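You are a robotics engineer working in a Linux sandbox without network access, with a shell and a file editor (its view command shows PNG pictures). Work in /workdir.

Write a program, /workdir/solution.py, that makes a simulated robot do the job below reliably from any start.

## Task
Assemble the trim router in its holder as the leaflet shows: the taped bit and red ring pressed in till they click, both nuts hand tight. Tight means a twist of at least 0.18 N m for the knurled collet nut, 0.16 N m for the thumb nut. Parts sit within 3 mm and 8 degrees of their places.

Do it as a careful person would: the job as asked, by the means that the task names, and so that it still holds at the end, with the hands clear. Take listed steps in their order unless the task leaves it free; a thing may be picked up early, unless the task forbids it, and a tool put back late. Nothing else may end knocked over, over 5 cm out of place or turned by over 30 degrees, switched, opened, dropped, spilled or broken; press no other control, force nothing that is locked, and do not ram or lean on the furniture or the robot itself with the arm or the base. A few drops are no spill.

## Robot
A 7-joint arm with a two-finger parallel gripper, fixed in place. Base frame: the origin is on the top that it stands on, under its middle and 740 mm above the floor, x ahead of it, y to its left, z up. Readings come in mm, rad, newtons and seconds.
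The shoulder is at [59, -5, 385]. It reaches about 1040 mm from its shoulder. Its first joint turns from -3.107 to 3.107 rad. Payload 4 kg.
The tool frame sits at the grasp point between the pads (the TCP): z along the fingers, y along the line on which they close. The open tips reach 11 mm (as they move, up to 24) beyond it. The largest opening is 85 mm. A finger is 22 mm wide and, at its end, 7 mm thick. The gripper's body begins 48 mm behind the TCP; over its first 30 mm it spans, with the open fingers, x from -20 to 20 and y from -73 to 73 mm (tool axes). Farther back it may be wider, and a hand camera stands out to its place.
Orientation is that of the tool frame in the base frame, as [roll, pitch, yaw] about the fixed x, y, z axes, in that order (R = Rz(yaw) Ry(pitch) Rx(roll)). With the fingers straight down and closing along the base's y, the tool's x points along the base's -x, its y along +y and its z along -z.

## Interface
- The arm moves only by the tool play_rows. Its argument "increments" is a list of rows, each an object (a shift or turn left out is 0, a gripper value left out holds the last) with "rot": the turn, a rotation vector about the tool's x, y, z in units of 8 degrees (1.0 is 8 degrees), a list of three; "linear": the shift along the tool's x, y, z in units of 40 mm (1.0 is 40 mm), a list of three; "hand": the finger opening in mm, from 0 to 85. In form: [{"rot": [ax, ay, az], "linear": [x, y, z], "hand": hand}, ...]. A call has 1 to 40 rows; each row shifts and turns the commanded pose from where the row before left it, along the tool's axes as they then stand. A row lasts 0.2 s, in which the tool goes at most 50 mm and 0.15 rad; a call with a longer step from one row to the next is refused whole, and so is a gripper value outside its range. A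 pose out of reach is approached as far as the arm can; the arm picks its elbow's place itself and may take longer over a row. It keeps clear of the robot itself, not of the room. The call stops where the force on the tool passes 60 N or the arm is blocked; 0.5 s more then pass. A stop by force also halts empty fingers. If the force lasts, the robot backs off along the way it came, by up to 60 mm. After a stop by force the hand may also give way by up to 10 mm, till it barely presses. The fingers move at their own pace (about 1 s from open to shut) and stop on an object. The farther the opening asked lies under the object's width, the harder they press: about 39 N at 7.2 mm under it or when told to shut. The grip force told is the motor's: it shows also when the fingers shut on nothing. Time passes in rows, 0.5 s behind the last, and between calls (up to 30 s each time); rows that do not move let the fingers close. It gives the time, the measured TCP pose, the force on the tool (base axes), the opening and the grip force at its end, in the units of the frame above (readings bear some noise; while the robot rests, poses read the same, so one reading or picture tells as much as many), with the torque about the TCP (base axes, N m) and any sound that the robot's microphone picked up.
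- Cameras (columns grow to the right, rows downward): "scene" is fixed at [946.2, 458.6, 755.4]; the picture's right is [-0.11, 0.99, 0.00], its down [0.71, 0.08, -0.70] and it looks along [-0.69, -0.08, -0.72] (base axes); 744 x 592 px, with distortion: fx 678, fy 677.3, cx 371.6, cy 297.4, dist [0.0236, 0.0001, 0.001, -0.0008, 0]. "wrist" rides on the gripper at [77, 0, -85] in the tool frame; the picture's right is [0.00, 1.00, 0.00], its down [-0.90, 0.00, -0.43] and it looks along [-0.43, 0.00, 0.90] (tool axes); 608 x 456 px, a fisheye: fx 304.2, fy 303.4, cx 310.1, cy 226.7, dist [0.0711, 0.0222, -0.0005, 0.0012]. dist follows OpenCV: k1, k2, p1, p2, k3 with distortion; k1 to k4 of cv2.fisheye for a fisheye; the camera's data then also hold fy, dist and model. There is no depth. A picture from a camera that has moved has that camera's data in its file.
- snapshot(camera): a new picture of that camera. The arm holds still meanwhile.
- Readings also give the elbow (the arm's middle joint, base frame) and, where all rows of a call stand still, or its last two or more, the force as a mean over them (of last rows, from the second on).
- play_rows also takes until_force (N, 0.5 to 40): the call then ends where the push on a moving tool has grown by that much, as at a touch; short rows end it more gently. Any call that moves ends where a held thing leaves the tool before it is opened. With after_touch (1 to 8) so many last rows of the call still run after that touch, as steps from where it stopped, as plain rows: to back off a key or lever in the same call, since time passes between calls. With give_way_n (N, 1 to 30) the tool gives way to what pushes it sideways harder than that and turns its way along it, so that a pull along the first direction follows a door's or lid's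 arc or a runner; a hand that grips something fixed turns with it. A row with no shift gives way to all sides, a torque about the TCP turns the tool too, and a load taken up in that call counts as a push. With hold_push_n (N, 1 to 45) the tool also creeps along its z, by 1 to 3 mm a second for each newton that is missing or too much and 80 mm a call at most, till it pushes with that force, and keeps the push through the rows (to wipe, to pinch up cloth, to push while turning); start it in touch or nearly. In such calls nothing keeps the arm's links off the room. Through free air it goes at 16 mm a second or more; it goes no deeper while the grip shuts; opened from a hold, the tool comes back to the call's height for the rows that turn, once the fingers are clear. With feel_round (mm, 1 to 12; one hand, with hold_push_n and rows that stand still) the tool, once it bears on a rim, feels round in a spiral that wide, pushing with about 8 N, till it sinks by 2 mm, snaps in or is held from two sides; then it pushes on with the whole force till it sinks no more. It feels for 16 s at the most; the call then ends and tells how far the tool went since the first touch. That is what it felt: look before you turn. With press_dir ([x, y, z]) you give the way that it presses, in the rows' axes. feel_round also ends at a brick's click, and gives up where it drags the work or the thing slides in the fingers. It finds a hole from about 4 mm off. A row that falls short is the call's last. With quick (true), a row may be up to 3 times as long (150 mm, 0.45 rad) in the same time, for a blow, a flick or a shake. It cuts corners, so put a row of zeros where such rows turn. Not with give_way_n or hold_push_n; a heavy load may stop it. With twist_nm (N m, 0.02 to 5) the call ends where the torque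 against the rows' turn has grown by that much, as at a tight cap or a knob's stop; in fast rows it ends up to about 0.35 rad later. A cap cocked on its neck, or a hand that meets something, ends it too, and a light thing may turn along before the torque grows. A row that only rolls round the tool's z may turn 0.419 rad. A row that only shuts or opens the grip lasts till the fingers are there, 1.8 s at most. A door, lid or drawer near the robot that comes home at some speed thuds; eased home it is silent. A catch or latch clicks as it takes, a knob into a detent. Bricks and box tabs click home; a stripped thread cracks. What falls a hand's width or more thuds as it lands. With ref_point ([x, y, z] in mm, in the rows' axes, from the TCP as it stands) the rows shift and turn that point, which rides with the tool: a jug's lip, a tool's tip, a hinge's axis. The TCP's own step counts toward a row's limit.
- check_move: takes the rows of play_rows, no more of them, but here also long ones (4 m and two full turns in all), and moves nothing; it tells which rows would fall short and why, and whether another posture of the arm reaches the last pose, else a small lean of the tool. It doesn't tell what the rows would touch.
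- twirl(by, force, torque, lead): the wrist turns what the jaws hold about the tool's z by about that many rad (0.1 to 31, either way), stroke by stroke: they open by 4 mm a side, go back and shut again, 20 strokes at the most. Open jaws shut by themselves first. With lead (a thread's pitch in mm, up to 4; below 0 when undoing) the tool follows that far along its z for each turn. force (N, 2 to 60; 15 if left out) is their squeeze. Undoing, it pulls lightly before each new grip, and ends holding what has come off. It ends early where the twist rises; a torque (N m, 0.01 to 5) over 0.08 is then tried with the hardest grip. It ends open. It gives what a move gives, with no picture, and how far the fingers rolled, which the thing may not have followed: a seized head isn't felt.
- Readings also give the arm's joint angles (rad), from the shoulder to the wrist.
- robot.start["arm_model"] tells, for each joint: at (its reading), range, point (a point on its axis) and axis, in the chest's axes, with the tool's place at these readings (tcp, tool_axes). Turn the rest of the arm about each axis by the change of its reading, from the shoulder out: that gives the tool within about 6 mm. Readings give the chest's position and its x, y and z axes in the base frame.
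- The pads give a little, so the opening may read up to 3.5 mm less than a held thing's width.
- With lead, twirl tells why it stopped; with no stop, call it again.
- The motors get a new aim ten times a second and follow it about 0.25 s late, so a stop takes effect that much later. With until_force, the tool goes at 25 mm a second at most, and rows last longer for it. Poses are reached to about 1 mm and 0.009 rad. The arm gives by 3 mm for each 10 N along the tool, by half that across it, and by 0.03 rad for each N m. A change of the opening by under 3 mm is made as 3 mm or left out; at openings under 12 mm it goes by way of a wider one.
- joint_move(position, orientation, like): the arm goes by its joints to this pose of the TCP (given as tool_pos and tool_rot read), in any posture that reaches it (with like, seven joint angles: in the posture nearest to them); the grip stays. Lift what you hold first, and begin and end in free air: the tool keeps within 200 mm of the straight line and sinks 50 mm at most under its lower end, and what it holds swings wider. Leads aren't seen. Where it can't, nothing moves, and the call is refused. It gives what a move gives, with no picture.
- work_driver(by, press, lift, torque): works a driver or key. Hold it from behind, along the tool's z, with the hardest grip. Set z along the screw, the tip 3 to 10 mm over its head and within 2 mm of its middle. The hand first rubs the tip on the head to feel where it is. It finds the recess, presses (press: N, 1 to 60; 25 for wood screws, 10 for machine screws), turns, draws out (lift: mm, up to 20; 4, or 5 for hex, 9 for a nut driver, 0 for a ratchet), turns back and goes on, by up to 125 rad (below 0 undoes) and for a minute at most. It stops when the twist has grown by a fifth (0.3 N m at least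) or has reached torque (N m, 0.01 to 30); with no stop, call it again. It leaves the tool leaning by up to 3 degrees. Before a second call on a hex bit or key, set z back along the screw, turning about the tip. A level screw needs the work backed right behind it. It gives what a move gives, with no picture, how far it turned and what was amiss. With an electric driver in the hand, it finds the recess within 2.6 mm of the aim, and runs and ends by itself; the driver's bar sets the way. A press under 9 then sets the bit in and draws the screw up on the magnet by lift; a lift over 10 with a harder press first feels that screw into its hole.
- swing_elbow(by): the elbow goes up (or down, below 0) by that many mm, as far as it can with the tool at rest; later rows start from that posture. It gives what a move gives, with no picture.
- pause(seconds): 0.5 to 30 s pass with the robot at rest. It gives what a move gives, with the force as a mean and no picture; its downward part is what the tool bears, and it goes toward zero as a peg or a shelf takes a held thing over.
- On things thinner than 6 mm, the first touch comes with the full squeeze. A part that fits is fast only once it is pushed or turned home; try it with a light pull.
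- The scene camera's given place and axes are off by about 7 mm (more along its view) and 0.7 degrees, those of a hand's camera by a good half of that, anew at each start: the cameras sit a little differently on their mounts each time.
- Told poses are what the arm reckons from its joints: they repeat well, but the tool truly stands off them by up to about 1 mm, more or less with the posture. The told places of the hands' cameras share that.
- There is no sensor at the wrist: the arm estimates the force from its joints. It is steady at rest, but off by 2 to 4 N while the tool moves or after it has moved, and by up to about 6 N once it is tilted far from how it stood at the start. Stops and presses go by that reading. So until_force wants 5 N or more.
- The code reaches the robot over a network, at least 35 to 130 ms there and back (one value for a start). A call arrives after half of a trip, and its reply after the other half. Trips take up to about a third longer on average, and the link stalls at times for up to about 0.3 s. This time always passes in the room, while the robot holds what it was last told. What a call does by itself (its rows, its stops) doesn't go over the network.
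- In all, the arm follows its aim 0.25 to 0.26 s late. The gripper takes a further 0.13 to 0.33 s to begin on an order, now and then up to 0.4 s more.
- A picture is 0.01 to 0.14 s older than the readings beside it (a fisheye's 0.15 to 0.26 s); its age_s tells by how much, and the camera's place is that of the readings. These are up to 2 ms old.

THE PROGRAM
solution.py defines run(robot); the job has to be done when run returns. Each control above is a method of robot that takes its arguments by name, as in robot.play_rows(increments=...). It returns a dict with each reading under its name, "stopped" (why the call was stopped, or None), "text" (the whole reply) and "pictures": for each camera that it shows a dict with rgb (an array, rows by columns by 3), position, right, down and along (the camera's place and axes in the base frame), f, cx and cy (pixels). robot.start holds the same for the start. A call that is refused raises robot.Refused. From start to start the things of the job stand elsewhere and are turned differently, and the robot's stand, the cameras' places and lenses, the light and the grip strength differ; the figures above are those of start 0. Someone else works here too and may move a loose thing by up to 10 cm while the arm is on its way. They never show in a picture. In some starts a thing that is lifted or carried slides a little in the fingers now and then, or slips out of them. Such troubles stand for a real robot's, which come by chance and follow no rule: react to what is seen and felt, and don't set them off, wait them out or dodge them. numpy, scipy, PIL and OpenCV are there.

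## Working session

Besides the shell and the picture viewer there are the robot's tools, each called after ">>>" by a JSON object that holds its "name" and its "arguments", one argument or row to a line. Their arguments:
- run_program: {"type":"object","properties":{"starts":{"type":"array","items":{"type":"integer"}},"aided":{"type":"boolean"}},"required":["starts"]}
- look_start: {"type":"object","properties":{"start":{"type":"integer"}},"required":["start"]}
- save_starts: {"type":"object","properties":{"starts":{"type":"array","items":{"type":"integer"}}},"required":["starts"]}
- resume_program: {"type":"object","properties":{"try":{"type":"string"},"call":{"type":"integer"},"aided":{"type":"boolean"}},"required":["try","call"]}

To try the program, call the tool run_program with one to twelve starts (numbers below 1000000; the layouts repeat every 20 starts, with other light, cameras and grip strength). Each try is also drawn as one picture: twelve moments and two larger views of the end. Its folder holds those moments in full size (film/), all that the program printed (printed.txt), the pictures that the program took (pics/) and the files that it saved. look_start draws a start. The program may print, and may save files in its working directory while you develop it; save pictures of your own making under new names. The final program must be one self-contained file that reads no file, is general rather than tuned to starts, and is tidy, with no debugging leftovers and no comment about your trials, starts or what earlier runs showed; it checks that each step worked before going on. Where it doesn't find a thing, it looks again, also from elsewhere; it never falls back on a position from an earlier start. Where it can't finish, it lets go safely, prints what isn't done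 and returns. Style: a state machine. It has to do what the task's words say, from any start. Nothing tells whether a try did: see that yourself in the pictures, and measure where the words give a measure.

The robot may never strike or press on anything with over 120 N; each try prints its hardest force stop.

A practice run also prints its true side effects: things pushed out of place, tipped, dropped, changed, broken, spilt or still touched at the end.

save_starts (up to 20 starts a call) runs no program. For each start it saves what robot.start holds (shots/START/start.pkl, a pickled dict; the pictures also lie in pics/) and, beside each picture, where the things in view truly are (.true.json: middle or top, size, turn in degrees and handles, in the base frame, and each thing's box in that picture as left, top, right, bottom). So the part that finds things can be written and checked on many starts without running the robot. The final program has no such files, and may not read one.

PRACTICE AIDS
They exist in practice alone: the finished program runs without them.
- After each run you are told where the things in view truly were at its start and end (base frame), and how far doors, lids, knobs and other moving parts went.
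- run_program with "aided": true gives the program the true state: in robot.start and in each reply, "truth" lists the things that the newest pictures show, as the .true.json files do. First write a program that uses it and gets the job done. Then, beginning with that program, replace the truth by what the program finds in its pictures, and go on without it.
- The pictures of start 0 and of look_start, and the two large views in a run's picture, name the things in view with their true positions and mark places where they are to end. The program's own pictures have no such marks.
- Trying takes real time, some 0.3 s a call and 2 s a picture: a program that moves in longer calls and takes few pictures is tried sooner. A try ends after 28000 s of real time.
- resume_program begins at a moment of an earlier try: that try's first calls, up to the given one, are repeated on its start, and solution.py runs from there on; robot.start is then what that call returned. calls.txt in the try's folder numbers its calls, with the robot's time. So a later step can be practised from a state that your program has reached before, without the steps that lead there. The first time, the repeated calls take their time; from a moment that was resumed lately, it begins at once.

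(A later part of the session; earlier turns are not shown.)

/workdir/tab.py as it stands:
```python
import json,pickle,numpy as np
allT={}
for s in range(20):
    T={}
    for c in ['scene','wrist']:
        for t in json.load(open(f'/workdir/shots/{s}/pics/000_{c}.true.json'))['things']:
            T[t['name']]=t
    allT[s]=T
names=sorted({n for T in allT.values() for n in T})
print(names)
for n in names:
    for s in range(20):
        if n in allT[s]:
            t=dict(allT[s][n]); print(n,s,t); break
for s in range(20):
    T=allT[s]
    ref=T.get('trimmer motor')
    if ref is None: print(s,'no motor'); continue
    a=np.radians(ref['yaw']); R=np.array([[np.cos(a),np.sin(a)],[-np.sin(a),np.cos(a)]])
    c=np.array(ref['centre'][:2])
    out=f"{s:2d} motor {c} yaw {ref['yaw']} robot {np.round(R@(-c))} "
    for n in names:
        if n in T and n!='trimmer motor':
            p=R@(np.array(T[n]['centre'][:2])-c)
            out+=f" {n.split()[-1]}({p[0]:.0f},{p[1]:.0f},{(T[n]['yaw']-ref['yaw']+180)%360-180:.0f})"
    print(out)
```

View /workdir/pics/wrists.png

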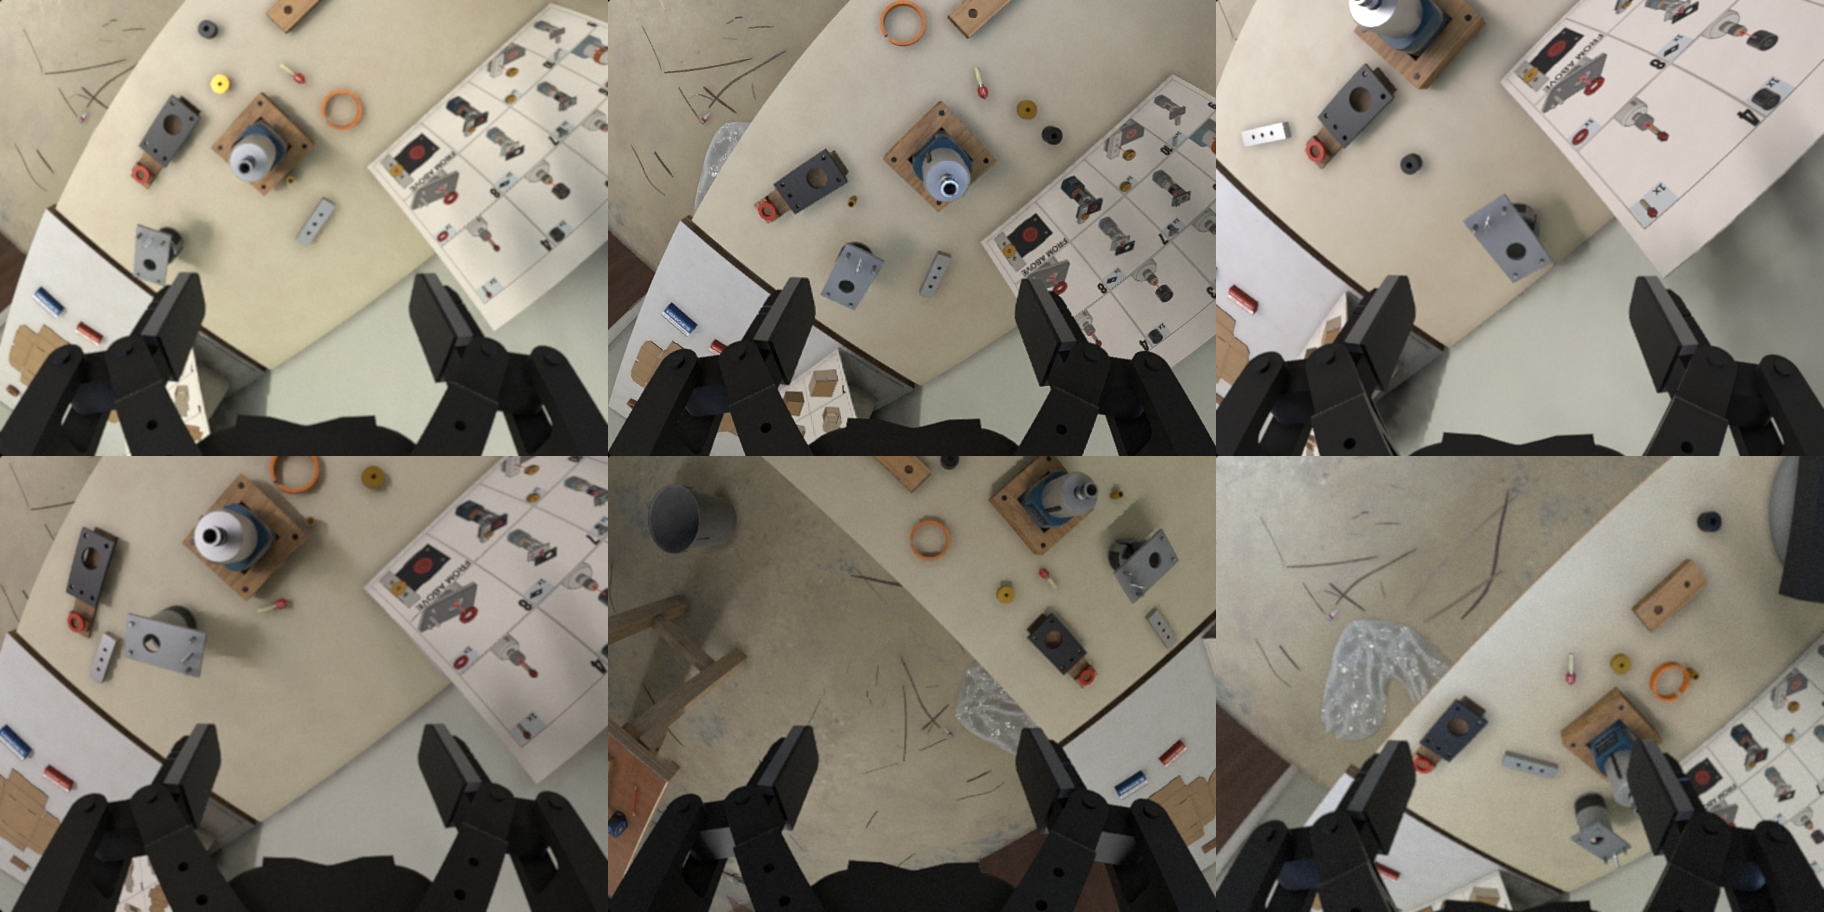

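```bash
cd /workdir; cat >> tab.py <<'E'
print()
for s in range(20):
    T=allT[s]
    print(s,' '.join(f"{n.split()[0][:4]}{n.split()[-1][:4]}:{np.hypot(t['centre'][0]-60,t['centre'][1]):.0f}" for n,t in sorted(T.items())))
for s in range(20):
    d=pickle.load(open(f'/workdir/shots/{s}/start.pkl','rb'))
    w=d['pictures']['wrist']; c=d['pictures']['scene']
    from scipy.spatial.transform import Rotation as Ro
    R=Ro.from_euler('xyz',d['tool_rot']).as_matrix()
    print(s,w['f'],w['fy'],w['cx'],w['cy'],w['dist'],np.round(R.T@(w['position']-np.array(d['tool_pos'])),1),np.round(R.T@w['along'],3),c['f'],c['model'])
E
python3 tab.py | tail -41
```

```text
0 brascoll:396 deptcoll:356 edgefenc:590 insering:742 knurnut:413 shanbloc:296 soleplat:659 tapebit:491 thumnut:599 trimbase:713 trimmoto:509
1 brascoll:452 deptcoll:218 edgefenc:568 insering:581 knurnut:278 ribbrest:526 soleplat:499 tapebit:404 thumnut:723 trimbase:723
2 brascoll:501 deptcoll:369 edgefenc:552 insering:660 knurnut:432 leafleaf:332 shanbloc:296 soleplat:572 tapebit:373 thumnut:461 trimbase:724 trimmoto:480
3 brascoll:324 deptcoll:402 edgefenc:801 insering:813 knurnut:543 shanbloc:338 soleplat:731 tapebit:600 thumnut:698 trimbase:517 trimmoto:543
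4 brascoll:606 deptcoll:271 edgefenc:735 insering:612 knurnut:369 leafleaf:414 shanbloc:271 soleplat:523 tapebit:408 thumnut:703 trimbase:623 trimmoto:479
5 brascoll:619 deptcoll:392 edgefenc:667 insering:726 knurnut:381 leafleaf:465 ribbrest:668 shanbloc:288 soleplat:639 tapebit:371 thumnut:364 trimbase:690 trimmoto:486
6 brascoll:582 deptcoll:472 edgefenc:833 insering:785 knurnut:375 leafleaf:387 soleplat:695 tapebit:323 thumnut:633 trimbase:620
7 brascoll:640 deptcoll:498 edgefenc:713 insering:792 knurnut:600 leafleaf:265 shanbloc:333 soleplat:705 tapebit:438 thumnut:781 trimbase:302 trimmoto:481
8 brascoll:248 deptcoll:391 edgefenc:662 insering:680 knurnut:266 leafleaf:298 ribbrest:621 shanbloc:199 soleplat:591 tapebit:480 thumnut:550 trimbase:535 trimmoto:371
9 brascoll:235 deptcoll:510 edgefenc:792 insering:656 knurnut:350 leafleaf:400 ribbrest:596 shanbloc:228 soleplat:566 tapebit:362 thumnut:598 trimbase:574 trimmoto:446
10 brascoll:318 deptcoll:289 edgefenc:708 insering:650 knurnut:579 leafleaf:284 ribbrest:591 soleplat:561 tapebit:324 thumnut:364 trimbase:584 trimmoto:428
11 brascoll:358 deptcoll:390 edgefenc:819 insering:809 knurnut:566 shanbloc:344 soleplat:721 tapebit:636 thumnut:582 trimbase:688
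12 brascoll:609 deptcoll:467 edgefenc:703 insering:759 knurnut:735 leafleaf:429 soleplat:673 tapebit:363 thumnut:581 trimbase:670
13 brascoll:586 deptcoll:357 edgefenc:786 insering:809 knurnut:556 shanbloc:377 soleplat:724 tapebit:548 thumnut:449 trimbase:697
14 brascoll:662 deptcoll:328 edgefenc:860 insering:749 knurnut:466 leafleaf:361 shanbloc:338 soleplat:667 tapebit:499 thumnut:641 trimbase:657 trimmoto:543
15 brascoll:409 deptcoll:376 edgefenc:771 insering:755 knurnut:392 leafleaf:313 shanbloc:310 soleplat:675 tapebit:526 thumnut:316 trimbase:629 trimmoto:477
16 brascoll:480 deptcoll:420 edgefenc:687 insering:658 knurnut:196 leafleaf:295 soleplat:571 tapebit:244 thumnut:358 trimbase:510 trimmoto:378
17 brascoll:291 deptcoll:309 edgefenc:691 insering:732 knurnut:527 leafleaf:321 soleplat:649 tapebit:495 thumnut:443 trimbase:535 trimmoto:480
18 brascoll:618 deptcoll:407 edgefenc:839 insering:765 knurnut:362 shanbloc:296 soleplat:676 tapebit:587 thumnut:549 trimbase:676 trimmoto:509
19 brascoll:276 deptcoll:310 edgefenc:562 insering:703 knurnut:207 ribbrest:646 shanbloc:265 soleplat:618 tapebit:422 thumnut:358 trimbase:566 trimmoto:428
0 304.2 303.4 310.1 226.7 [ 0.0711  0.0222 -0.0005  0.0012] [ 76.2   0.1 -84.8] [-0.432  0.002  0.902] 678.0 radial
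1 304.2 303.4 310.1 226.7 [ 0.0711  0.0222 -0.0005  0.0012] [ 76.1   0.2 -84.7] [-0.429  0.     0.903] 757.1 radial
2 304.2 303.4 310.1 226.7 [ 0.0711  0.0222 -0.0005  0.0012] [ 76.3   0.5 -84.8] [-0.429 -0.001  0.904] 760.6 radial
3 304.2 303.4 310.1 226.7 [ 0.0711  0.0222 -0.0005  0.0012] [ 76.4   0.2 -84.8] [-0.43   0.001  0.903] 664.6 radial
4 304.2 303.4 310.1 226.7 [ 0.0711  0.0222 -0.0005  0.0012] [ 76.2   0.3 -84.8] [-0.429  0.     0.903] 788.4 radial
5 304.2 303.4 310.1 226.7 [ 0.0711  0.0222 -0.0005  0.0012] [ 76.4   0.7 -84.6] [-0.43  -0.002  0.903] 722.1 radial
6 304.2 303.4 310.1 226.7 [ 0.0711  0.0222 -0.0005  0.0012] [ 76.3   0.2 -84.7] [-0.43  -0.     0.903] 612.3 radial
7 304.2 303.4 310.1 226.7 [ 0.0711  0.0222 -0.0005  0.0012] [ 76.2   0.3 -84.5] [-0.429  0.002  0.903] 699.8 radial
8 304.2 303.4 310.1 226.7 [ 0.0711  0.0222 -0.0005  0.0012] [ 76.5   0.3 -84.4] [-0.431  0.001  0.902] 670.4 radial
9 304.2 303.4 310.1 226.7 [ 0.0711  0.0222 -0.0005  0.0012] [ 76.2   0.4 -84.6] [-0.43  -0.001  0.903] 788.4 radial
10 304.2 303.4 310.1 226.7 [ 0.0711  0.0222 -0.0005  0.0012] [ 76.3   0.4 -84.6] [-0.431  0.001  0.902] 618.8 radial
11 304.2 303.4 310.1 226.7 [ 0.0711  0.0222 -0.0005  0.0012] [ 76.1   0.4 -84.5] [-0.431 -0.001  0.902] 706.2 radial
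12 304.2 303.4 310.1 226.7 [ 0.0711  0.0222 -0.0005  0.0012] [ 75.9   0.7 -84.6] [-0.431 -0.     0.902] 724.0 radial
13 304.2 303.4 310.1 226.7 [ 0.0711  0.0222 -0.0005  0.0012] [ 76.1   0.4 -84.9] [-0.431 -0.001  0.902] 700.6 radial
14 304.2 303.4 310.1 226.7 [ 0.0711  0.0222 -0.0005  0.0012] [ 76.4   0.7 -84.7] [-0.432 -0.002  0.902] 317.8 radial
15 304.2 303.4 310.1 226.7 [ 0.0711  0.0222 -0.0005  0.0012] [ 76.2   0.2 -84.8] [-0.43   0.     0.903] 740.1 radial
16 304.2 303.4 310.1 226.7 [ 0.0711  0.0222 -0.0005  0.0012] [ 76.3   0.3 -84.7] [-0.43  -0.002  0.903] 638.7 radial
17 304.2 303.4 310.1 226.7 [ 0.0711  0.0222 -0.0005  0.0012] [ 76.1   0.  -84.7] [-0.429  0.     0.903] 650.0 radial
18 304.2 303.4 310.1 226.7 [ 0.0711  0.0222 -0.0005  0.0012] [ 76.3   0.2 -84.8] [-0.429  0.001  0.903] 788.4 radial
19 304.2 303.4 310.1 226.7 [ 0.0711  0.0222 -0.0005  0.0012] [ 76.1   0.5 -84.7] [-0.431 -0.001  0.902] 657.3 radial
```

```bash
mkdir -p /workdir/dev && cd /workdir/dev && cat > xlib.py <<'E'
import numpy as np, pickle, time
from scipy.spatial.transform import Rotation as Ro
def rv(v): return Ro.from_rotvec(v).as_matrix()
def unit(v): v=np.asarray(v,float); return v/np.linalg.norm(v)
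def down(yaw):
    c,s=np.cos(yaw),np.sin(yaw)
    return np.array([[c,s,0],[s,-c,0],[0,0,-1.]])
CAMP=np.array([76.2,0.3,-84.7]); CAMA=unit([-0.43,0,0.903])
class X:
    def __init__(s,robot):
        s.r=robot; s.last=robot.start; s.log=[]; s.shots=[]
        s.truth={}
        s.upd(robot.start)
    def upd(s,o):
        s.last=o
        if 'tool_pos' in o:
            s.p=np.array(o['tool_pos'],float); s.R=Ro.from_euler('xyz',o['tool_rot']).as_matrix()
        for t in o.get('truth',[]) or []:
            s.truth[t['name']]=t
        return o
    def rows(s,p1,R1,p0=None,R0=None,v=45,w=0.14,hand=None):
        p0=s.p if p0 is None else p0; R0=s.R if R0 is None else R0
        d=np.asarray(p1,float)-p0; r=Ro.from_matrix(R0.T@R1).as_rotvec()
        n=max(1,int(np.ceil(max(np.linalg.norm(d)/v,np.linalg.norm(r)/w))))
        out=[]
        for i in range(n):
            Ra=R0@rv(r*i/n)
            row={'linear':(Ra.T@d/n/40).tolist(),'rot':(r/n/np.radians(8)).tolist()}
            if hand is not None: row['hand']=float(hand)
            out.append(row)
        return out
    def go(s,p1,R1=None,v=45,w=0.14,hand=None,still=0,say=True,**kw):
        R1=s.R if R1 is None else R1
        rows=s.rows(p1,R1,v=v,w=w,hand=hand)+[{}]*still
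        for i in range(0,len(rows),40):
            o=s.upd(s.r.play_rows(increments=rows[i:i+40],**kw))
            if o['stopped']: break
        if say: s.say('go',o,np.asarray(p1,float),R1)
        return o
    def say(s,tag,o,p1=None,R1=None):
        e='' if p1 is None else f" err {np.round(s.p-p1,1)} {np.round(np.degrees(Ro.from_matrix(s.R@R1.T).as_rotvec()),1)}"
        print(tag,f"t={o['time']:.1f}",np.round(s.p,1),e,'F',o['ft_force'],'M',o['moment'],'w',o['gripper_width'],o['finger_force'],'q',o.get('joint angles'),'|',o['stopped'], {k:v for k,v in o.items() if k not in ('text','pictures','truth','time','tool_pos','tool_rot','ft_force','moment','gripper_width','finger_force','joint angles','stopped','elbow','chest position','chest axes')})
    def jm(s,p1,R1,like=None):
        kw={} if like is None else {'like':list(map(float,like))}
        o=s.upd(s.r.joint_move(position=list(map(float,p1)),orientation=Ro.from_matrix(R1).as_euler('xyz').tolist(),**kw))
        s.say('jm',o,np.asarray(p1,float),R1); return o
    def hand(s,w):
        o=s.upd(s.r.play_rows(increments=[{'hand':float(w)}])); s.say('hand',o); return o
    def snap(s,tag,cam='wrist'):
        o=s.r.snapshot(camera=cam); s.upd(o)
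        pic=dict(o['pictures'][cam]); pic['tag']=tag; pic['p']=s.p.copy(); pic['R']=s.R.copy(); pic['truth']=o.get('truth'); pic['w']=o.get('gripper_width')
        s.shots.append(pic); return pic
    def save(s,name='shots.pkl'):
        pickle.dump(s.shots,open(name,'wb'))
    def view_pose(s,target,dist,direction,yaw):
        """tool pose whose camera looks along direction at target; tool x is toward yaw as far as it can"""
        a=unit(direction); x=np.array([np.cos(yaw),np.sin(yaw),0.])
        y=unit(np.cross(a,x)); up=np.cross(y,a)
        Rc=np.column_stack([up,y,a])
        Rt=np.column_stack([np.cross([0,1,0],CAMA),[0,1,0],CAMA])
        R=Rc@Rt.T
        return np.asarray(target,float)-a*dist-R@CAMP,R
E
cat > e1.py <<'E'
def run(robot):
    x=X(robot); print(robot.start['text']); print(robot.start.get('truth'))
    T=x.truth
    m=np.array(T['trimmer motor']['centre']); a=np.radians(T['trimmer motor']['yaw'])
    ex=np.array([np.cos(a),np.sin(a),0]); ey=np.array([-np.sin(a),np.cos(a),0]); ez=np.array([0,0,1.])
    L=np.array(T['leaflet']['centre']); print(T['leaflet'])
    o=x.go(x.p+[0,0,20]); print(o['text']); print(list(o['pictures'].keys()))
    az=np.arctan2(m[1],m[0]-60)
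    x.go([m[0],m[1],400],down(a+np.pi/2-0.0))
    x.snap('top')
    # leaflet: stands facing -ey, leaning back
    n=unit(ey*np.sin(np.radians(62))-ez*np.cos(np.radians(62))); up=np.cross(ex,-n)*-1
    up=unit(ey*np.cos(np.radians(62))+ez*np.sin(np.radians(62)))
    C=np.array([L[0],L[1],133])-ey*25
    d=unit(ey*0.6-ez*0.8)
    for u,v,dist in [(0,0,330),(130,40,230),(0,40,230),(-100,40,230),(130,-50,230),(0,-50,230)]:
        p,R=x.view_pose(C+ex*u+up*v,dist,d,a+np.pi/2)
        print('check',robot.check_move(increments=x.rows(p,R,v=400,w=1))['text'])
        o=x.go(p,R,until_force=12) if False else x.go(p,R)
        x.snap(f'leaf{u}_{v}')
        if o['stopped']: break
    x.save()
E
cat > mk.sh <<'E'
#!/bin/bash
cd /workdir/dev; cat xlib.py "$@" > ../solution.py
E
chmod +x mk.sh; ./mk.sh e1.py
```

```text
(no output)
```

>>> {"name": "run_program", "arguments": {
  "starts": [2],
  "aided": true
}}

```text
start 2: the program ran to its end; ended at 18 s after 21 calls; force stops 0; side effects: none; picture: runs/003_start2/film.png
truly, at the start (base frame, mm): brass collet middle [484.0, -267.0, 12.0], turned -44.0 degrees; depth collar middle [376.0, -191.0, 7.0], turned 35.0 degrees; trimmer base middle [589.0, -494.0, 59.0], turned 161.0 degrees; sole plate middle [402.0, -458.0, 19.0], turned -42.0 degrees; edge fence middle [562.0, -229.0, 7.0], turned 59.0 degrees; knurled collet nut middle [253.0, -386.0, 9.0], turned 97.0 degrees; taped groove bit middle [324.0, -263.0, 6.0], turned -58.0 degrees; insert ring middle [469.0, -518.0, 19.0], turned -42.0 degrees; thumb nut middle [335.0, -370.0, 8.0], turned -164.0 degrees; trimmer motor middle [428.0, -308.0, 84.0], turned -45.0 degrees; shank block middle [216.0, -251.0, 9.0], turned -45.0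 degrees; leaflet middle [385.0, 70.0, 133.0], turned -45.0 degrees
truly, at the end (base frame, mm): brass collet middle [484.0, -267.0, 12.0], turned -44.0 degrees; depth collar middle [376.0, -191.0, 7.0], turned 35.0 degrees; trimmer base middle [589.0, -494.0, 59.0], turned 161.0 degrees; sole plate middle [402.0, -458.0, 19.0], turned -42.0 degrees; edge fence middle [562.0, -229.0, 7.0], turned 59.0 degrees; knurled collet nut middle [253.0, -386.0, 9.0], turned 97.0 degrees; taped groove bit middle [324.0, -263.0, 6.0], turned -58.0 degrees; insert ring middle [469.0, -518.0, 19.0], turned -42.0 degrees; thumb nut middle [335.0, -370.0, 8.0], turned -164.0 degrees; leaflet middle [385.0, 70.0, 133.0], turned -45.0 degrees; shank block middle [216.0, -251.0, 9.0], turned -45.0 degrees; trimmer motor middle [428.0, -308.0, 84.0], turned -45.0 degrees
w 12: joint 6, 7 at its end (1 is at the shoulder); short by 4.0 mm and 0.122 rad)', "joints allow a turn about the tool's z of": [0.0, -6.283]}
check every row is in reach
go t=7.5 [255.5 -59.2 290.1]  err [ 0.4  0.2 -0.1] [ 0.3 -0.4 -0.1] F [-2.3, 3.3, -1.6] M [0.02, -0.49, -0.45] w 85.3 0.1 q [-0.757, 0.911, 1.253, 2.513, -0.709, 1.789, -2.59] | None {"joints allow a turn about the tool's z of": [0.0, -6.283]}
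check every row is in reach
go t=9.1 [402.8 -95.6 245.8]  err [0.  0.1 0.3] [-0.   0.1  0.7] F [-1.5, 2.5, 0.1] M [-0.05, -0.28, -0.46] w 85.3 0.1 q [-0.412, 0.983, 1.011, 2.281, -1.292, 1.881, -3.067] | None {"joints allow a turn about the tool's z of": [0.0, -6.283]}
check would fall short: row 1 (row 1: joint 4 at its end (1 is at the shoulder); short by 50.0 mm and 0.0 rad; no clear posture reaches the last pose from here; it does with the tool turned by [0.087, 0.087, 0.227] rad about the base axes)
go t=11.0 [346.9 -39.2 244.9]  err [ 36.1 -35.5  -0.6] [ 0.3  0.  -0.3] F [-1.0, 2.6, -2.6] M [0.16, -0.52, -0.39] w 85.3 0.0 q [-0.684, 0.834, 0.723, 2.529, -1.194, 1.534, -2.868] | None {'out of reach, approached as far as the arm can': 'row 2 (row 2: joint 4 at its end (1 is at the shoulder); short by 7.0 mm and 0.0 rad)', "joints allow a turn about the tool's z of": [0.175, -6.109]}
check would fall short: row 1 (row 1: joint 4 at its end (1 is at the shoulder); short by 148.0 mm and 0.0 rad; no clear posture reaches the last pose from here; it does with the tool turned by [0.175, 0.175, 0.454] rad about the base axes)
go t=12.7 [344.8 -37.5 244.9]  err [ 104.7 -104.5   -0.6] [-0.1  0.2 -0.5] F [-0.7, 3.4, 0.5] M [-0.13, -0.15, -0.47] w 85.3 0.0 q [-0.873, 0.749, 0.45, 2.532, -1.211, 1.33, -2.934] | None {'out of reach, approached as far as the arm can': 'row 1 (row 1: joint 4 at its end (1 is at the shoulder); short by 35.0 mm and 0.0 rad)', "joints allow a turn about the tool's z of": [0.0, -6.283]}
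check every row is in reach
go t=14.2 [ 373.3 -125.7  166.1]  err [ 0.4 -0.2  0.1] [-0.   0.1  0.2] F [-2.6, 2.5, -1.5] M [0.04, -0.42, -0.61] w 85.3 0.0 q [-0.911, 1.004, 0.408, 2.201, -1.255, 1.4, -3.002] | None {"joints allow a turn about the tool's z of": [0.0, -6.283]}
check every row is in reach
go t=17.7 [281.2 -33.8 165.5]  err [ 0.2 -0.2 -0.5] [ 0.  -0.4 -0.1] F [-0.1, 1.0, -1.4] M [0.08, -0.34, -0.27] w 85.3 0.2 q [-1.621, 1.082, -0.208, 2.531, -1.112, 0.679, -2.779] | None {"joints allow a turn about the tool's z of": [0.175, -6.283]}
```

```bash
cd /workdir; ls runs/003_start2 runs/003_start2/pics; cat runs/003_start2/printed.txt | cut -c1-900 | head -50; cat runs/003_start2/calls.txt | cut -c1-200 | head
```

```text
runs/003_start2:
calls.txt
film
film.png
pics
printed.txt
shots.pkl
solution.py

runs/003_start2/pics:
000_scene.json
000_scene.png
000_wrist.json
000_wrist.png
003_wrist.json
003_wrist.png
007_wrist.json
007_wrist.png
010_wrist.json
010_wrist.png
013_wrist.json
013_wrist.png
017_wrist.json
017_wrist.png
020_wrist.json
020_wrist.png
024_wrist.json
024_wrist.png
time: 0.0
tool_pos: [422.7, -240.4, 389.3]
tool_rot: [3.14, 0.002, 3.138]
ft_force: [0.0, 0.0, 0.0]
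moment: [0.0, 0.0, 0.0]
gripper_width: 85.3
finger_force: 0.2
joint angles: [-0.262, 0.332, 0.456, 1.538, -0.15, 1.307, -2.409]
elbow: [193.1, -42.0, 781.9]
chest position: [0.1, 0.1, 384.8]
chest axes: [[1.0, 0.0, 0.0], [0.0, 1.0, 0.0], [0.0, 0.0, 1.0]]
[{'name': 'brass collet', 'centre': [484.0, -267.0, 12.0], 'size': [11.0, 12.0, 23.0], 'yaw': -44.0, 'tilt': 0, 'foot_top_z': [0.0, 23.0]}, {'name': 'depth collar', 'centre': [376.0, -191.0, 7.0], 'size': [58.0, 59.0, 14.0], 'yaw': 35.0, 'tilt': 0, 'foot_top_z': [0.0, 14.0]}, {'name': 'trimmer base', 'centre': [589.0, -494.0, 59.0], 'size': [102.0, 58.0, 118.0], 'yaw': 161.0, 'tilt': 0, 'foot_top_z': [0.0, 118.0]}, {'name': 'sole plate', 'centre': [402.0, -458.0, 19.0], 'size': [102.0, 58.0, 6.0], 'yaw': -42.0, 'tilt': 0, 'foot_top_z': [16.0, 22.0]}, {'name': 'edge fence', 'centre': [562.0, -229.0, 7.0], 'size': [24.0, 90.0, 14.0], 'yaw': 59.0, 'tilt': 0, 'foot_top_z': [0.0, 14.0]}, {'name': 'knurled collet nut', 'centre': [253.0, -386.0, 9.0], 'size': [26.0, 26.0, 18.0], 'yaw': 97.0, 'tilt': 0, 'foot_top_z': [0.0, 19.0]}, {'name': 'taped groove bit', 'centre': [324.0, -263.0, 6.0], 'siz
{'name': 'leaflet', 'centre': [385.0, 70.0, 133.0], 'size': [420.0, 193.0, 265.0], 'yaw': -45.0, 'tilt': 0, 'foot_top_z': [0.0, 265.0]}
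go t=1.3 [ 422.6 -240.3  409.2]  err [-0.1  0.1 -0.1] [0. 0. 0.] F [1.2, 1.4, -1.1] M [-0.11, 0.32, -0.07] w 85.3 0.1 q [-0.26, 0.319, 0.461, 1.491, -0.145, 1.367, -2.414] | None {"joints allow a turn about the tool's z of": [0.698, -6.283]}
time: 1.3
tool_pos: [422.6, -240.3, 409.2]
tool_rot: [3.14, 0.002, 3.138]
ft_force: [1.2, 1.4, -1.1]
moment: [-0.11, 0.32, -0.07]
gripper_width: 85.3
finger_force: 0.1
joint angles: [-0.26, 0.319, 0.461, 1.491, -0.145, 1.367, -2.414]
elbow: [189.1, -39.9, 783.2]
joints allow a turn about the tool's z of: [0.698, -6.283]
chest position: [0.1, 0.1, 384.8]
chest axes: [[1.0, 0.0, 0.0], [0.0, 1.0, 0.0], [0.0, 0.0, 1.0]]
[]
go t=4.5 [ 426.1 -284.3  403.5]  err [-1.9 23.7  3.5] [-0.1  0.3 46.7] F [-0.5, 0.7, 0.0] M [-0.12, -0.11, -0.13] w 85.3 0.1 q [0.033, 1.096, 2.039, 1.422, -1.108, 2.051, -3.063] | None {'out of reach, approached as far as the arm can': 'row 12 (row 12: joint 6, 7 at its end (1 is at the shoulder); short by 4.0 mm and 0.122 rad)', "joints allow a turn about the tool's z of": [0.0, -6.283]}
check every row is in reach
go t=7.5 [255.5 -59.2 290.1]  err [ 0.4  0.2 -0.1] [ 0.3 -0.4 -0.1] F [-2.3, 3.3, -1.6] M [0.02, -0.49, -0.45] w 85.3 0.1 q [-0.757, 0.911, 1.253, 2.513, -0.709, 1.789, -2.59] | None {"joints allow a turn about the tool's z of": [0.0, -6.283]}
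check every row is in reach
go t=9.1 [402.8 -95.6 245.8]  err [0.  0.1 0.3] [-0.   0.1  0.7] F [-1.5, 2.5, 0.1] M [-0.05, -0.28, -0.46] w 85.3 0.1 q [-0.412, 0.983, 1.011, 2.281, -1.292, 1.881, -3.067] | None {"joints allow a turn about the tool's z of": [0.0, -6.283]}
check would fall short: row 1 (row 1: joint 4 at its end (1 is at the shoulder); short by 50.0 mm and 0.0 rad; no clear posture reaches the last pose from here; it does with the tool turned by [0.087, 0.087, 0.227] rad about the base axes)
go t=11.0 [346.9 -39.2 244.9]  err [ 36.1 -35.5  -0.6] [ 0.3  0.  -0.3] F [-1.0, 2.6, -2.6] M [0.16, -0.52, -0.39] w 85.3 0.0 q [-0.684, 0.834, 0.723, 2.529, -1.194, 1.534, -2.868] | None {'out of reach, approached as far as the arm can': 'row 2 (row 2: joint 4 at its end (1 is at the shoulder); short by 7.0 mm and 0.0 rad)', "joints allow a turn about the tool's z of": [0.175, -6.109]}
check would fall short: row 1 (row 1: joint 4 at its end (1 is at the shoulder); short by 148.0 mm and 0.0 rad; no clear posture reaches the last pose from here; it does with the tool turned by [0.175, 0.175, 0.454] rad about the base axes)
go t=12.7 [344.8 -37.5 244.9]  err [ 104.7 -104.5   -0.6] [-0.1  0.2 -0.5] F [-0.7, 3.4, 0.5] M [-0.13, -0.15, -0.47] w 85.3 0.0 q [-0.873, 0.749, 0.45, 2.532, -1.211, 1.33, -2.934] | None {'out of reach, approached as far as the arm can': 'row 1 (row 1: joint 4 at its end (1 is at the shoulder); short by 35.0 mm and 0.0 rad)', "joints allow a turn about the tool's z of": [0.0, -6.283]}
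check every row is in reach
go t=14.2 [ 373.3 -125.7  166.1]  err [ 0.4 -0.2  0.1] [-0.   0.1  0.2] F [-2.6, 2.5, -1.5] M [0.04, -0.42, -0.61] w 85.3 0.0 q [-0.911, 1.004, 0.408, 2.201, -1.255, 1.4, -3.002] | None {"joints allow a turn about the tool's z of": [0.0, -6.283]}
check every row is in reach
go t=17.7 [281.2 -33.8 165.5]  err [ 0.2 -0.2 -0.5] [ 0.  -0.4 -0.1] F [-0.1, 1.0, -1.4] M [0.08, -0.34, -0.27] w 85.3 0.2 q [-1.621, 1.082, -0.208, 2.531, -1.112, 0.679, -2.779] | None {"joints allow a turn about the tool's z of": [0.175, -6.283]}
1 1.3 s play_rows
2 4.5 s play_rows
3 4.6 s snapshot
4 4.7 s check_move
5 7.5 s play_rows
6 7.6 s snapshot
7 7.7 s check_move
8 9.1 s play_rows
9 9.2 s snapshot
10 9.3 s check_move
```

View /workdir/runs/003_start2/film.png

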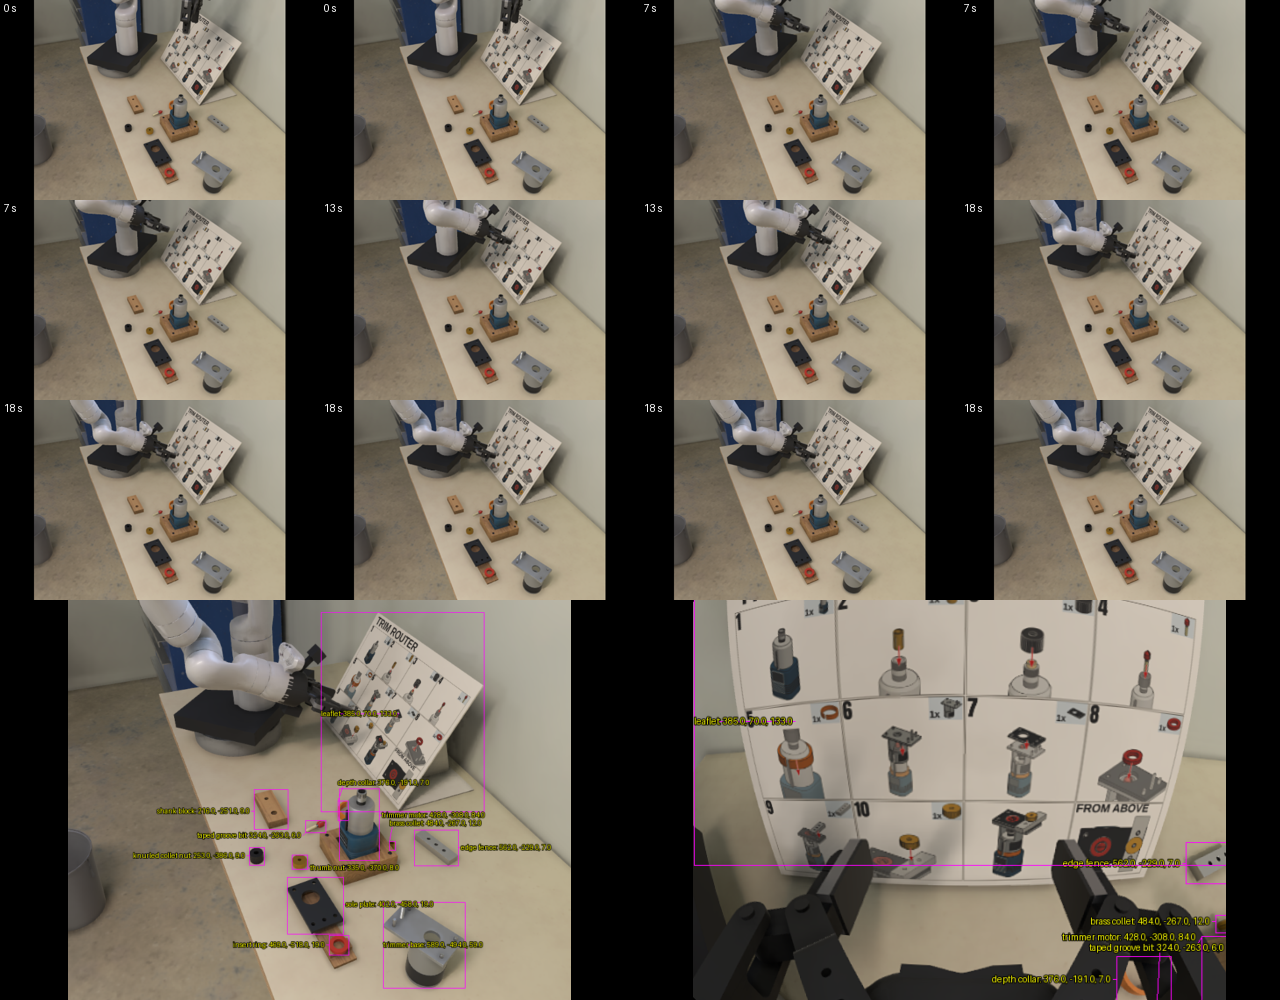

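```bash
cd /workdir; python3 -c "
from PIL import Image
im=Image.new('RGB',(1824,1368))
for i,s in enumerate(['010','020','024','013']):
    im.paste(Image.open(f'runs/003_start2/pics/{s}_wrist.png').resize((912,684),Image.LANCZOS),((i%2)*912,(i//2)*684))
im.save(f'pics/tmp.png')
"
```

```text
(no output)
```

View /workdir/pics/tmp.png

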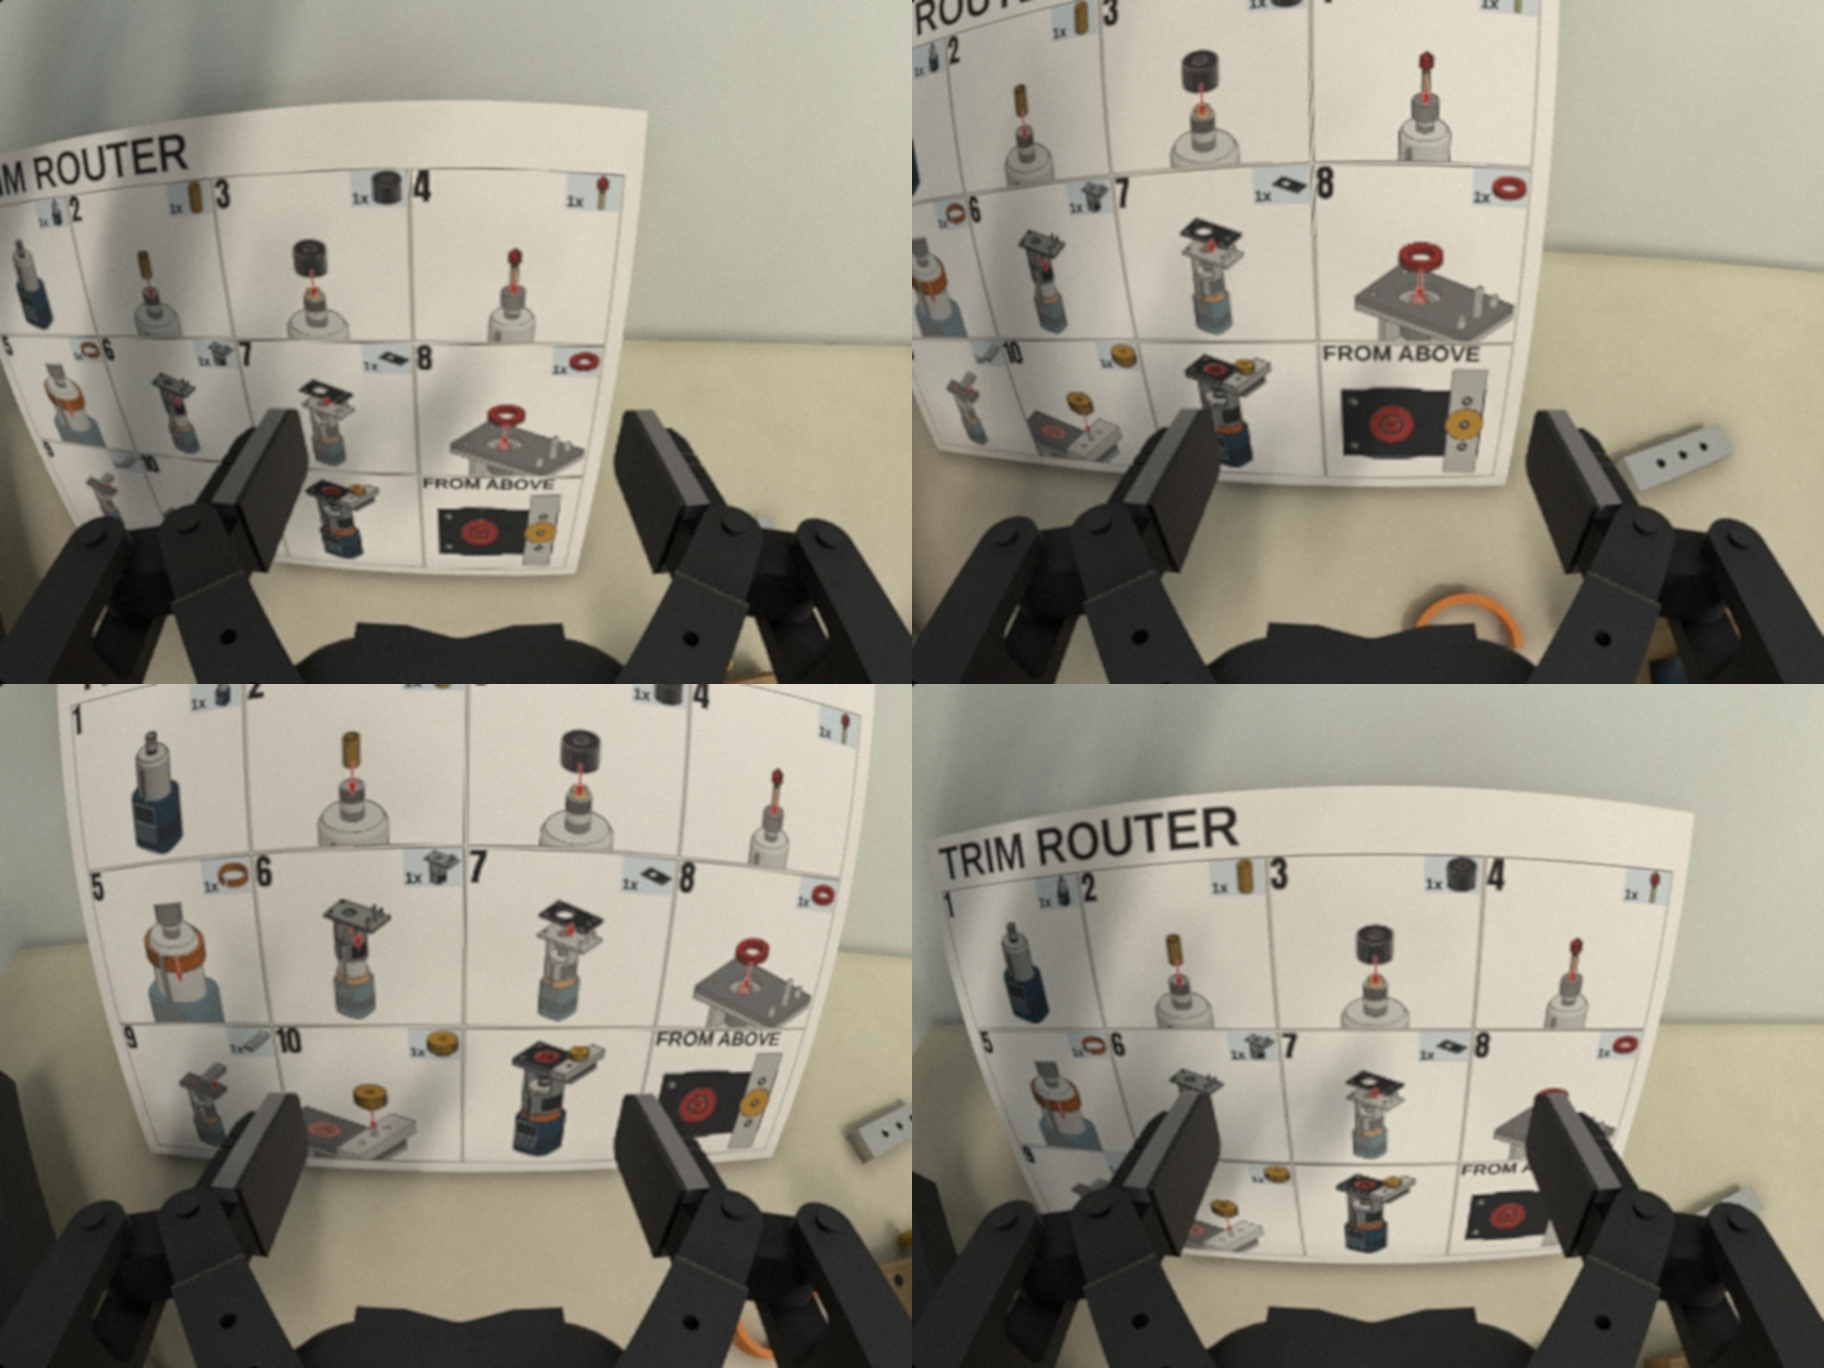

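```bash
cd /workdir; python3 - <<'E'
import pickle,numpy as np,cv2
for s in range(20):
    d=pickle.load(open(f'/workdir/shots/{s}/start.pkl','rb'))
    im=d['pictures']['wrist']['rgb'].astype(np.float32).mean(2)
    g=np.hypot(cv2.Sobel(im,cv2.CV_32F,1,0),cv2.Sobel(im,cv2.CV_32F,0,1))/8
    roi=(slice(260,340),slice(130,500))
    rng=cv2.dilate(im,np.ones((9,9)))-cv2.erode(im,np.ones((9,9)))
    k=(rng[roi]>50)
    r=(g[roi]/rng[roi].clip(1))[k]
    n=im-cv2.GaussianBlur(im,(0,0),2)
    print(s,'sharp',round(float(np.percentile(r,95)),3),'noise',round(float(np.median(np.abs(n[:250]))*1.48),2),'mean',d['pictures']['wrist']['rgb'][:250].reshape(-1,3).mean(0).round())
E
cd dev; cat >> xlib.py <<'E'

class Arm:
    def __init__(s,start):
        m=start['arm_model']; s.at=np.array(m['at']); s.rng=np.array(m['range'])
        C=np.array(start['chest position']); s.pt=np.array(m['point'])+C; s.ax=np.array([unit(a) for a in m['axis']])
        s.tcp=np.array(m['tcp'])+C; s.R=Ro.from_matrix(np.array(m['tool_axes']).T).as_matrix()
    def fk(s,q):
        R=np.eye(3); t=np.zeros(3); P=[];A=[]
        for i in range(7):
            P.append(R@s.pt[i]+t); A.append(R@s.ax[i])
            Ri=rv(s.ax[i]*(q[i]-s.at[i])); t=t+R@(s.pt[i]-Ri@s.pt[i]); R=R@Ri
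        return R@s.tcp+t,R@s.R,np.array(P),np.array(A)
    def ik(s,p,R):
        w=p-R[:,2]*309; az=np.arctan2(w[1],w[0]-60)
        yaw=np.arctan2(R[1,1],R[0,1])+np.pi/2
        q=np.array([az,0.6,0,1.5,0,1.0,(yaw-az+np.pi)%(2*np.pi)-np.pi]); 
        for it in range(60):
            pp,RR,P,A=s.fk(q)
            e=np.r_[(p-pp)/300,Ro.from_matrix(R@RR.T).as_rotvec(),-q[2]*0.05]
            J=np.zeros((7,7)); J[:3]=np.cross(A,pp-P).T/300; J[3:6]=A.T; J[6,2]=0.05
            dq=np.linalg.solve(J.T@J+1e-5*np.eye(7),J.T@e); dq*=min(1,0.4/np.abs(dq).max())
            q=np.clip(q+dq,s.rng[:,0],s.rng[:,1])
            if np.abs(dq).max()<1e-5: break
        return q,np.linalg.norm(e[:6])*300
E
python3 - <<'E'
exec(open('/workdir/dev/xlib.py').read())
d=pickle.load(open('/workdir/shots/0/start.pkl','rb'))
A=Arm(d)
print(A.fk(A.at)[:2],d['tool_pos'])
for q in ([-0.757, 0.911, 1.253, 2.513, -0.709, 1.789, -2.59],[-1.621, 1.082, -0.208, 2.531, -1.112, 0.679, -2.779]): print(A.fk(np.array(q))[0])
print(A.fk(np.zeros(7)))
for z in (10,100,200,300,400):
  ok=[r for r in range(100,900,10) if A.ik(np.array([60.+r,0,z]),down(0))[1]<1]
  print(z,ok[0],ok[-1])
for t in (10,20,30,45,60,-20,-30,-45):
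  for z in (10,60,200):
    ok=[r for r in range(100,1000,10) if A.ik(np.array([60.+r,0,z]),rv([0,-np.radians(t),0])@down(0))[1]<1]
    print(t,z,ok[0],ok[-1])
E
```

```text
0 sharp 0.376 noise 2.48 mean [113. 100.  82.]
1 sharp 0.307 noise 2.61 mean [145. 134. 121.]
2 sharp 0.312 noise 2.01 mean [187. 176. 155.]
3 sharp 0.356 noise 1.83 mean [119. 108.  92.]
4 sharp 0.341 noise 1.3 mean [140. 133. 119.]
5 sharp 0.389 noise 1.83 mean [150. 142. 129.]
6 sharp 0.383 noise 1.02 mean [ 99. 101.  95.]
7 sharp 0.385 noise 1.89 mean [121. 116.  98.]
8 sharp 0.39 noise 1.19 mean [136. 137. 131.]
9 sharp 0.324 noise 2.15 mean [142. 142. 127.]
10 sharp 0.351 noise 1.34 mean [178. 168. 159.]
11 sharp 0.372 noise 1.18 mean [117. 104.  86.]
12 sharp 0.348 noise 2.34 mean [119. 118. 117.]
13 sharp 0.346 noise 1.76 mean [148. 135. 114.]
14 sharp 0.294 noise 1.47 mean [93. 90. 82.]
15 sharp 0.315 noise 1.94 mean [150. 140. 127.]
16 sharp 0.377 noise 1.62 mean [157. 137. 119.]
17 sharp 0.337 noise 2.47 mean [145. 135. 120.]
18 sharp 0.353 noise 1.97 mean [114. 107.  91.]
19 sharp 0.284 noise 2.36 mean [148. 143. 129.]
(array([388.9, 162.4, 355.7]), array([[-9.99999660e-01,  8.00266810e-04,  1.98919209e-04],
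       [ 7.99726814e-04,  9.99996035e-01, -2.70006924e-03],
       [-2.01079197e-04, -2.69990924e-03, -9.99996335e-01]])) [388.9, 162.5, 355.8]
[255.44214864 -58.62911387 289.73068332]
[281.11755491 -33.4017024  165.37213056]
(array([5.98629537e+01, 1.36494660e+00, 1.42929928e+03]), array([[-9.99999987e-01, -1.43511025e-04, -7.38560383e-05],
       [ 1.43513383e-04, -9.99999989e-01, -3.19254351e-05],
       [-7.38514559e-05, -3.19360340e-05,  9.99999997e-01]]), array([[ 5.99000000e+01,  0.00000000e+00,  2.56300000e+02],
       [ 5.99311972e+01, -5.37578150e+00,  3.84600000e+02],
       [ 5.98928627e+01, -1.17660351e+01,  5.94990620e+02],
       [ 5.98861465e+01, -5.41298134e+00,  8.05400455e+02],
       [ 5.99200367e+01,  1.02434248e+00,  1.01388163e+03],
       [ 5.99091652e+01,  1.15627694e+00,  1.11979854e+03],
       [ 5.99016998e+01,  1.35313786e+00,  1.28719872e+03]]), array([[ 0.00000000e+00,  0.00000000e+00,  1.00000000e+00],
       [ 6.55438241e-05,  9.99999998e-01,  0.00000000e+00],
       [ 2.80761616e-05, -1.07419812e-05, -1.00000000e+00],
       [ 6.22325427e-05,  9.99999998e-01,  1.21901092e-05],
       [ 3.87536684e-05,  4.20292676e-05, -9.99999998e-01],
       [ 1.04481313e-04,  9.99999994e-01,  3.40031100e-05],
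       [ 7.27760559e-05,  3.20055896e-05, -9.99999997e-01]]))
10 240 730
100 250 730
200 210 720
300 100 690
400 100 650
10 10 290 780
10 60 300 780
10 200 270 770
20 10 340 830
20 60 350 840
20 200 330 830
30 10 380 880
30 60 400 880
30 200 390 880
45 10 410 930
45 60 440 940
45 200 460 950
60 10 430 970
60 60 450 980
60 200 510 990
-20 10 130 620
-20 60 140 620
-20 200 120 620
-30 10 100 570
-30 60 100 570
-30 200 100 560
-45 10 100 490
-45 60 100 500
-45 200 100 480
```

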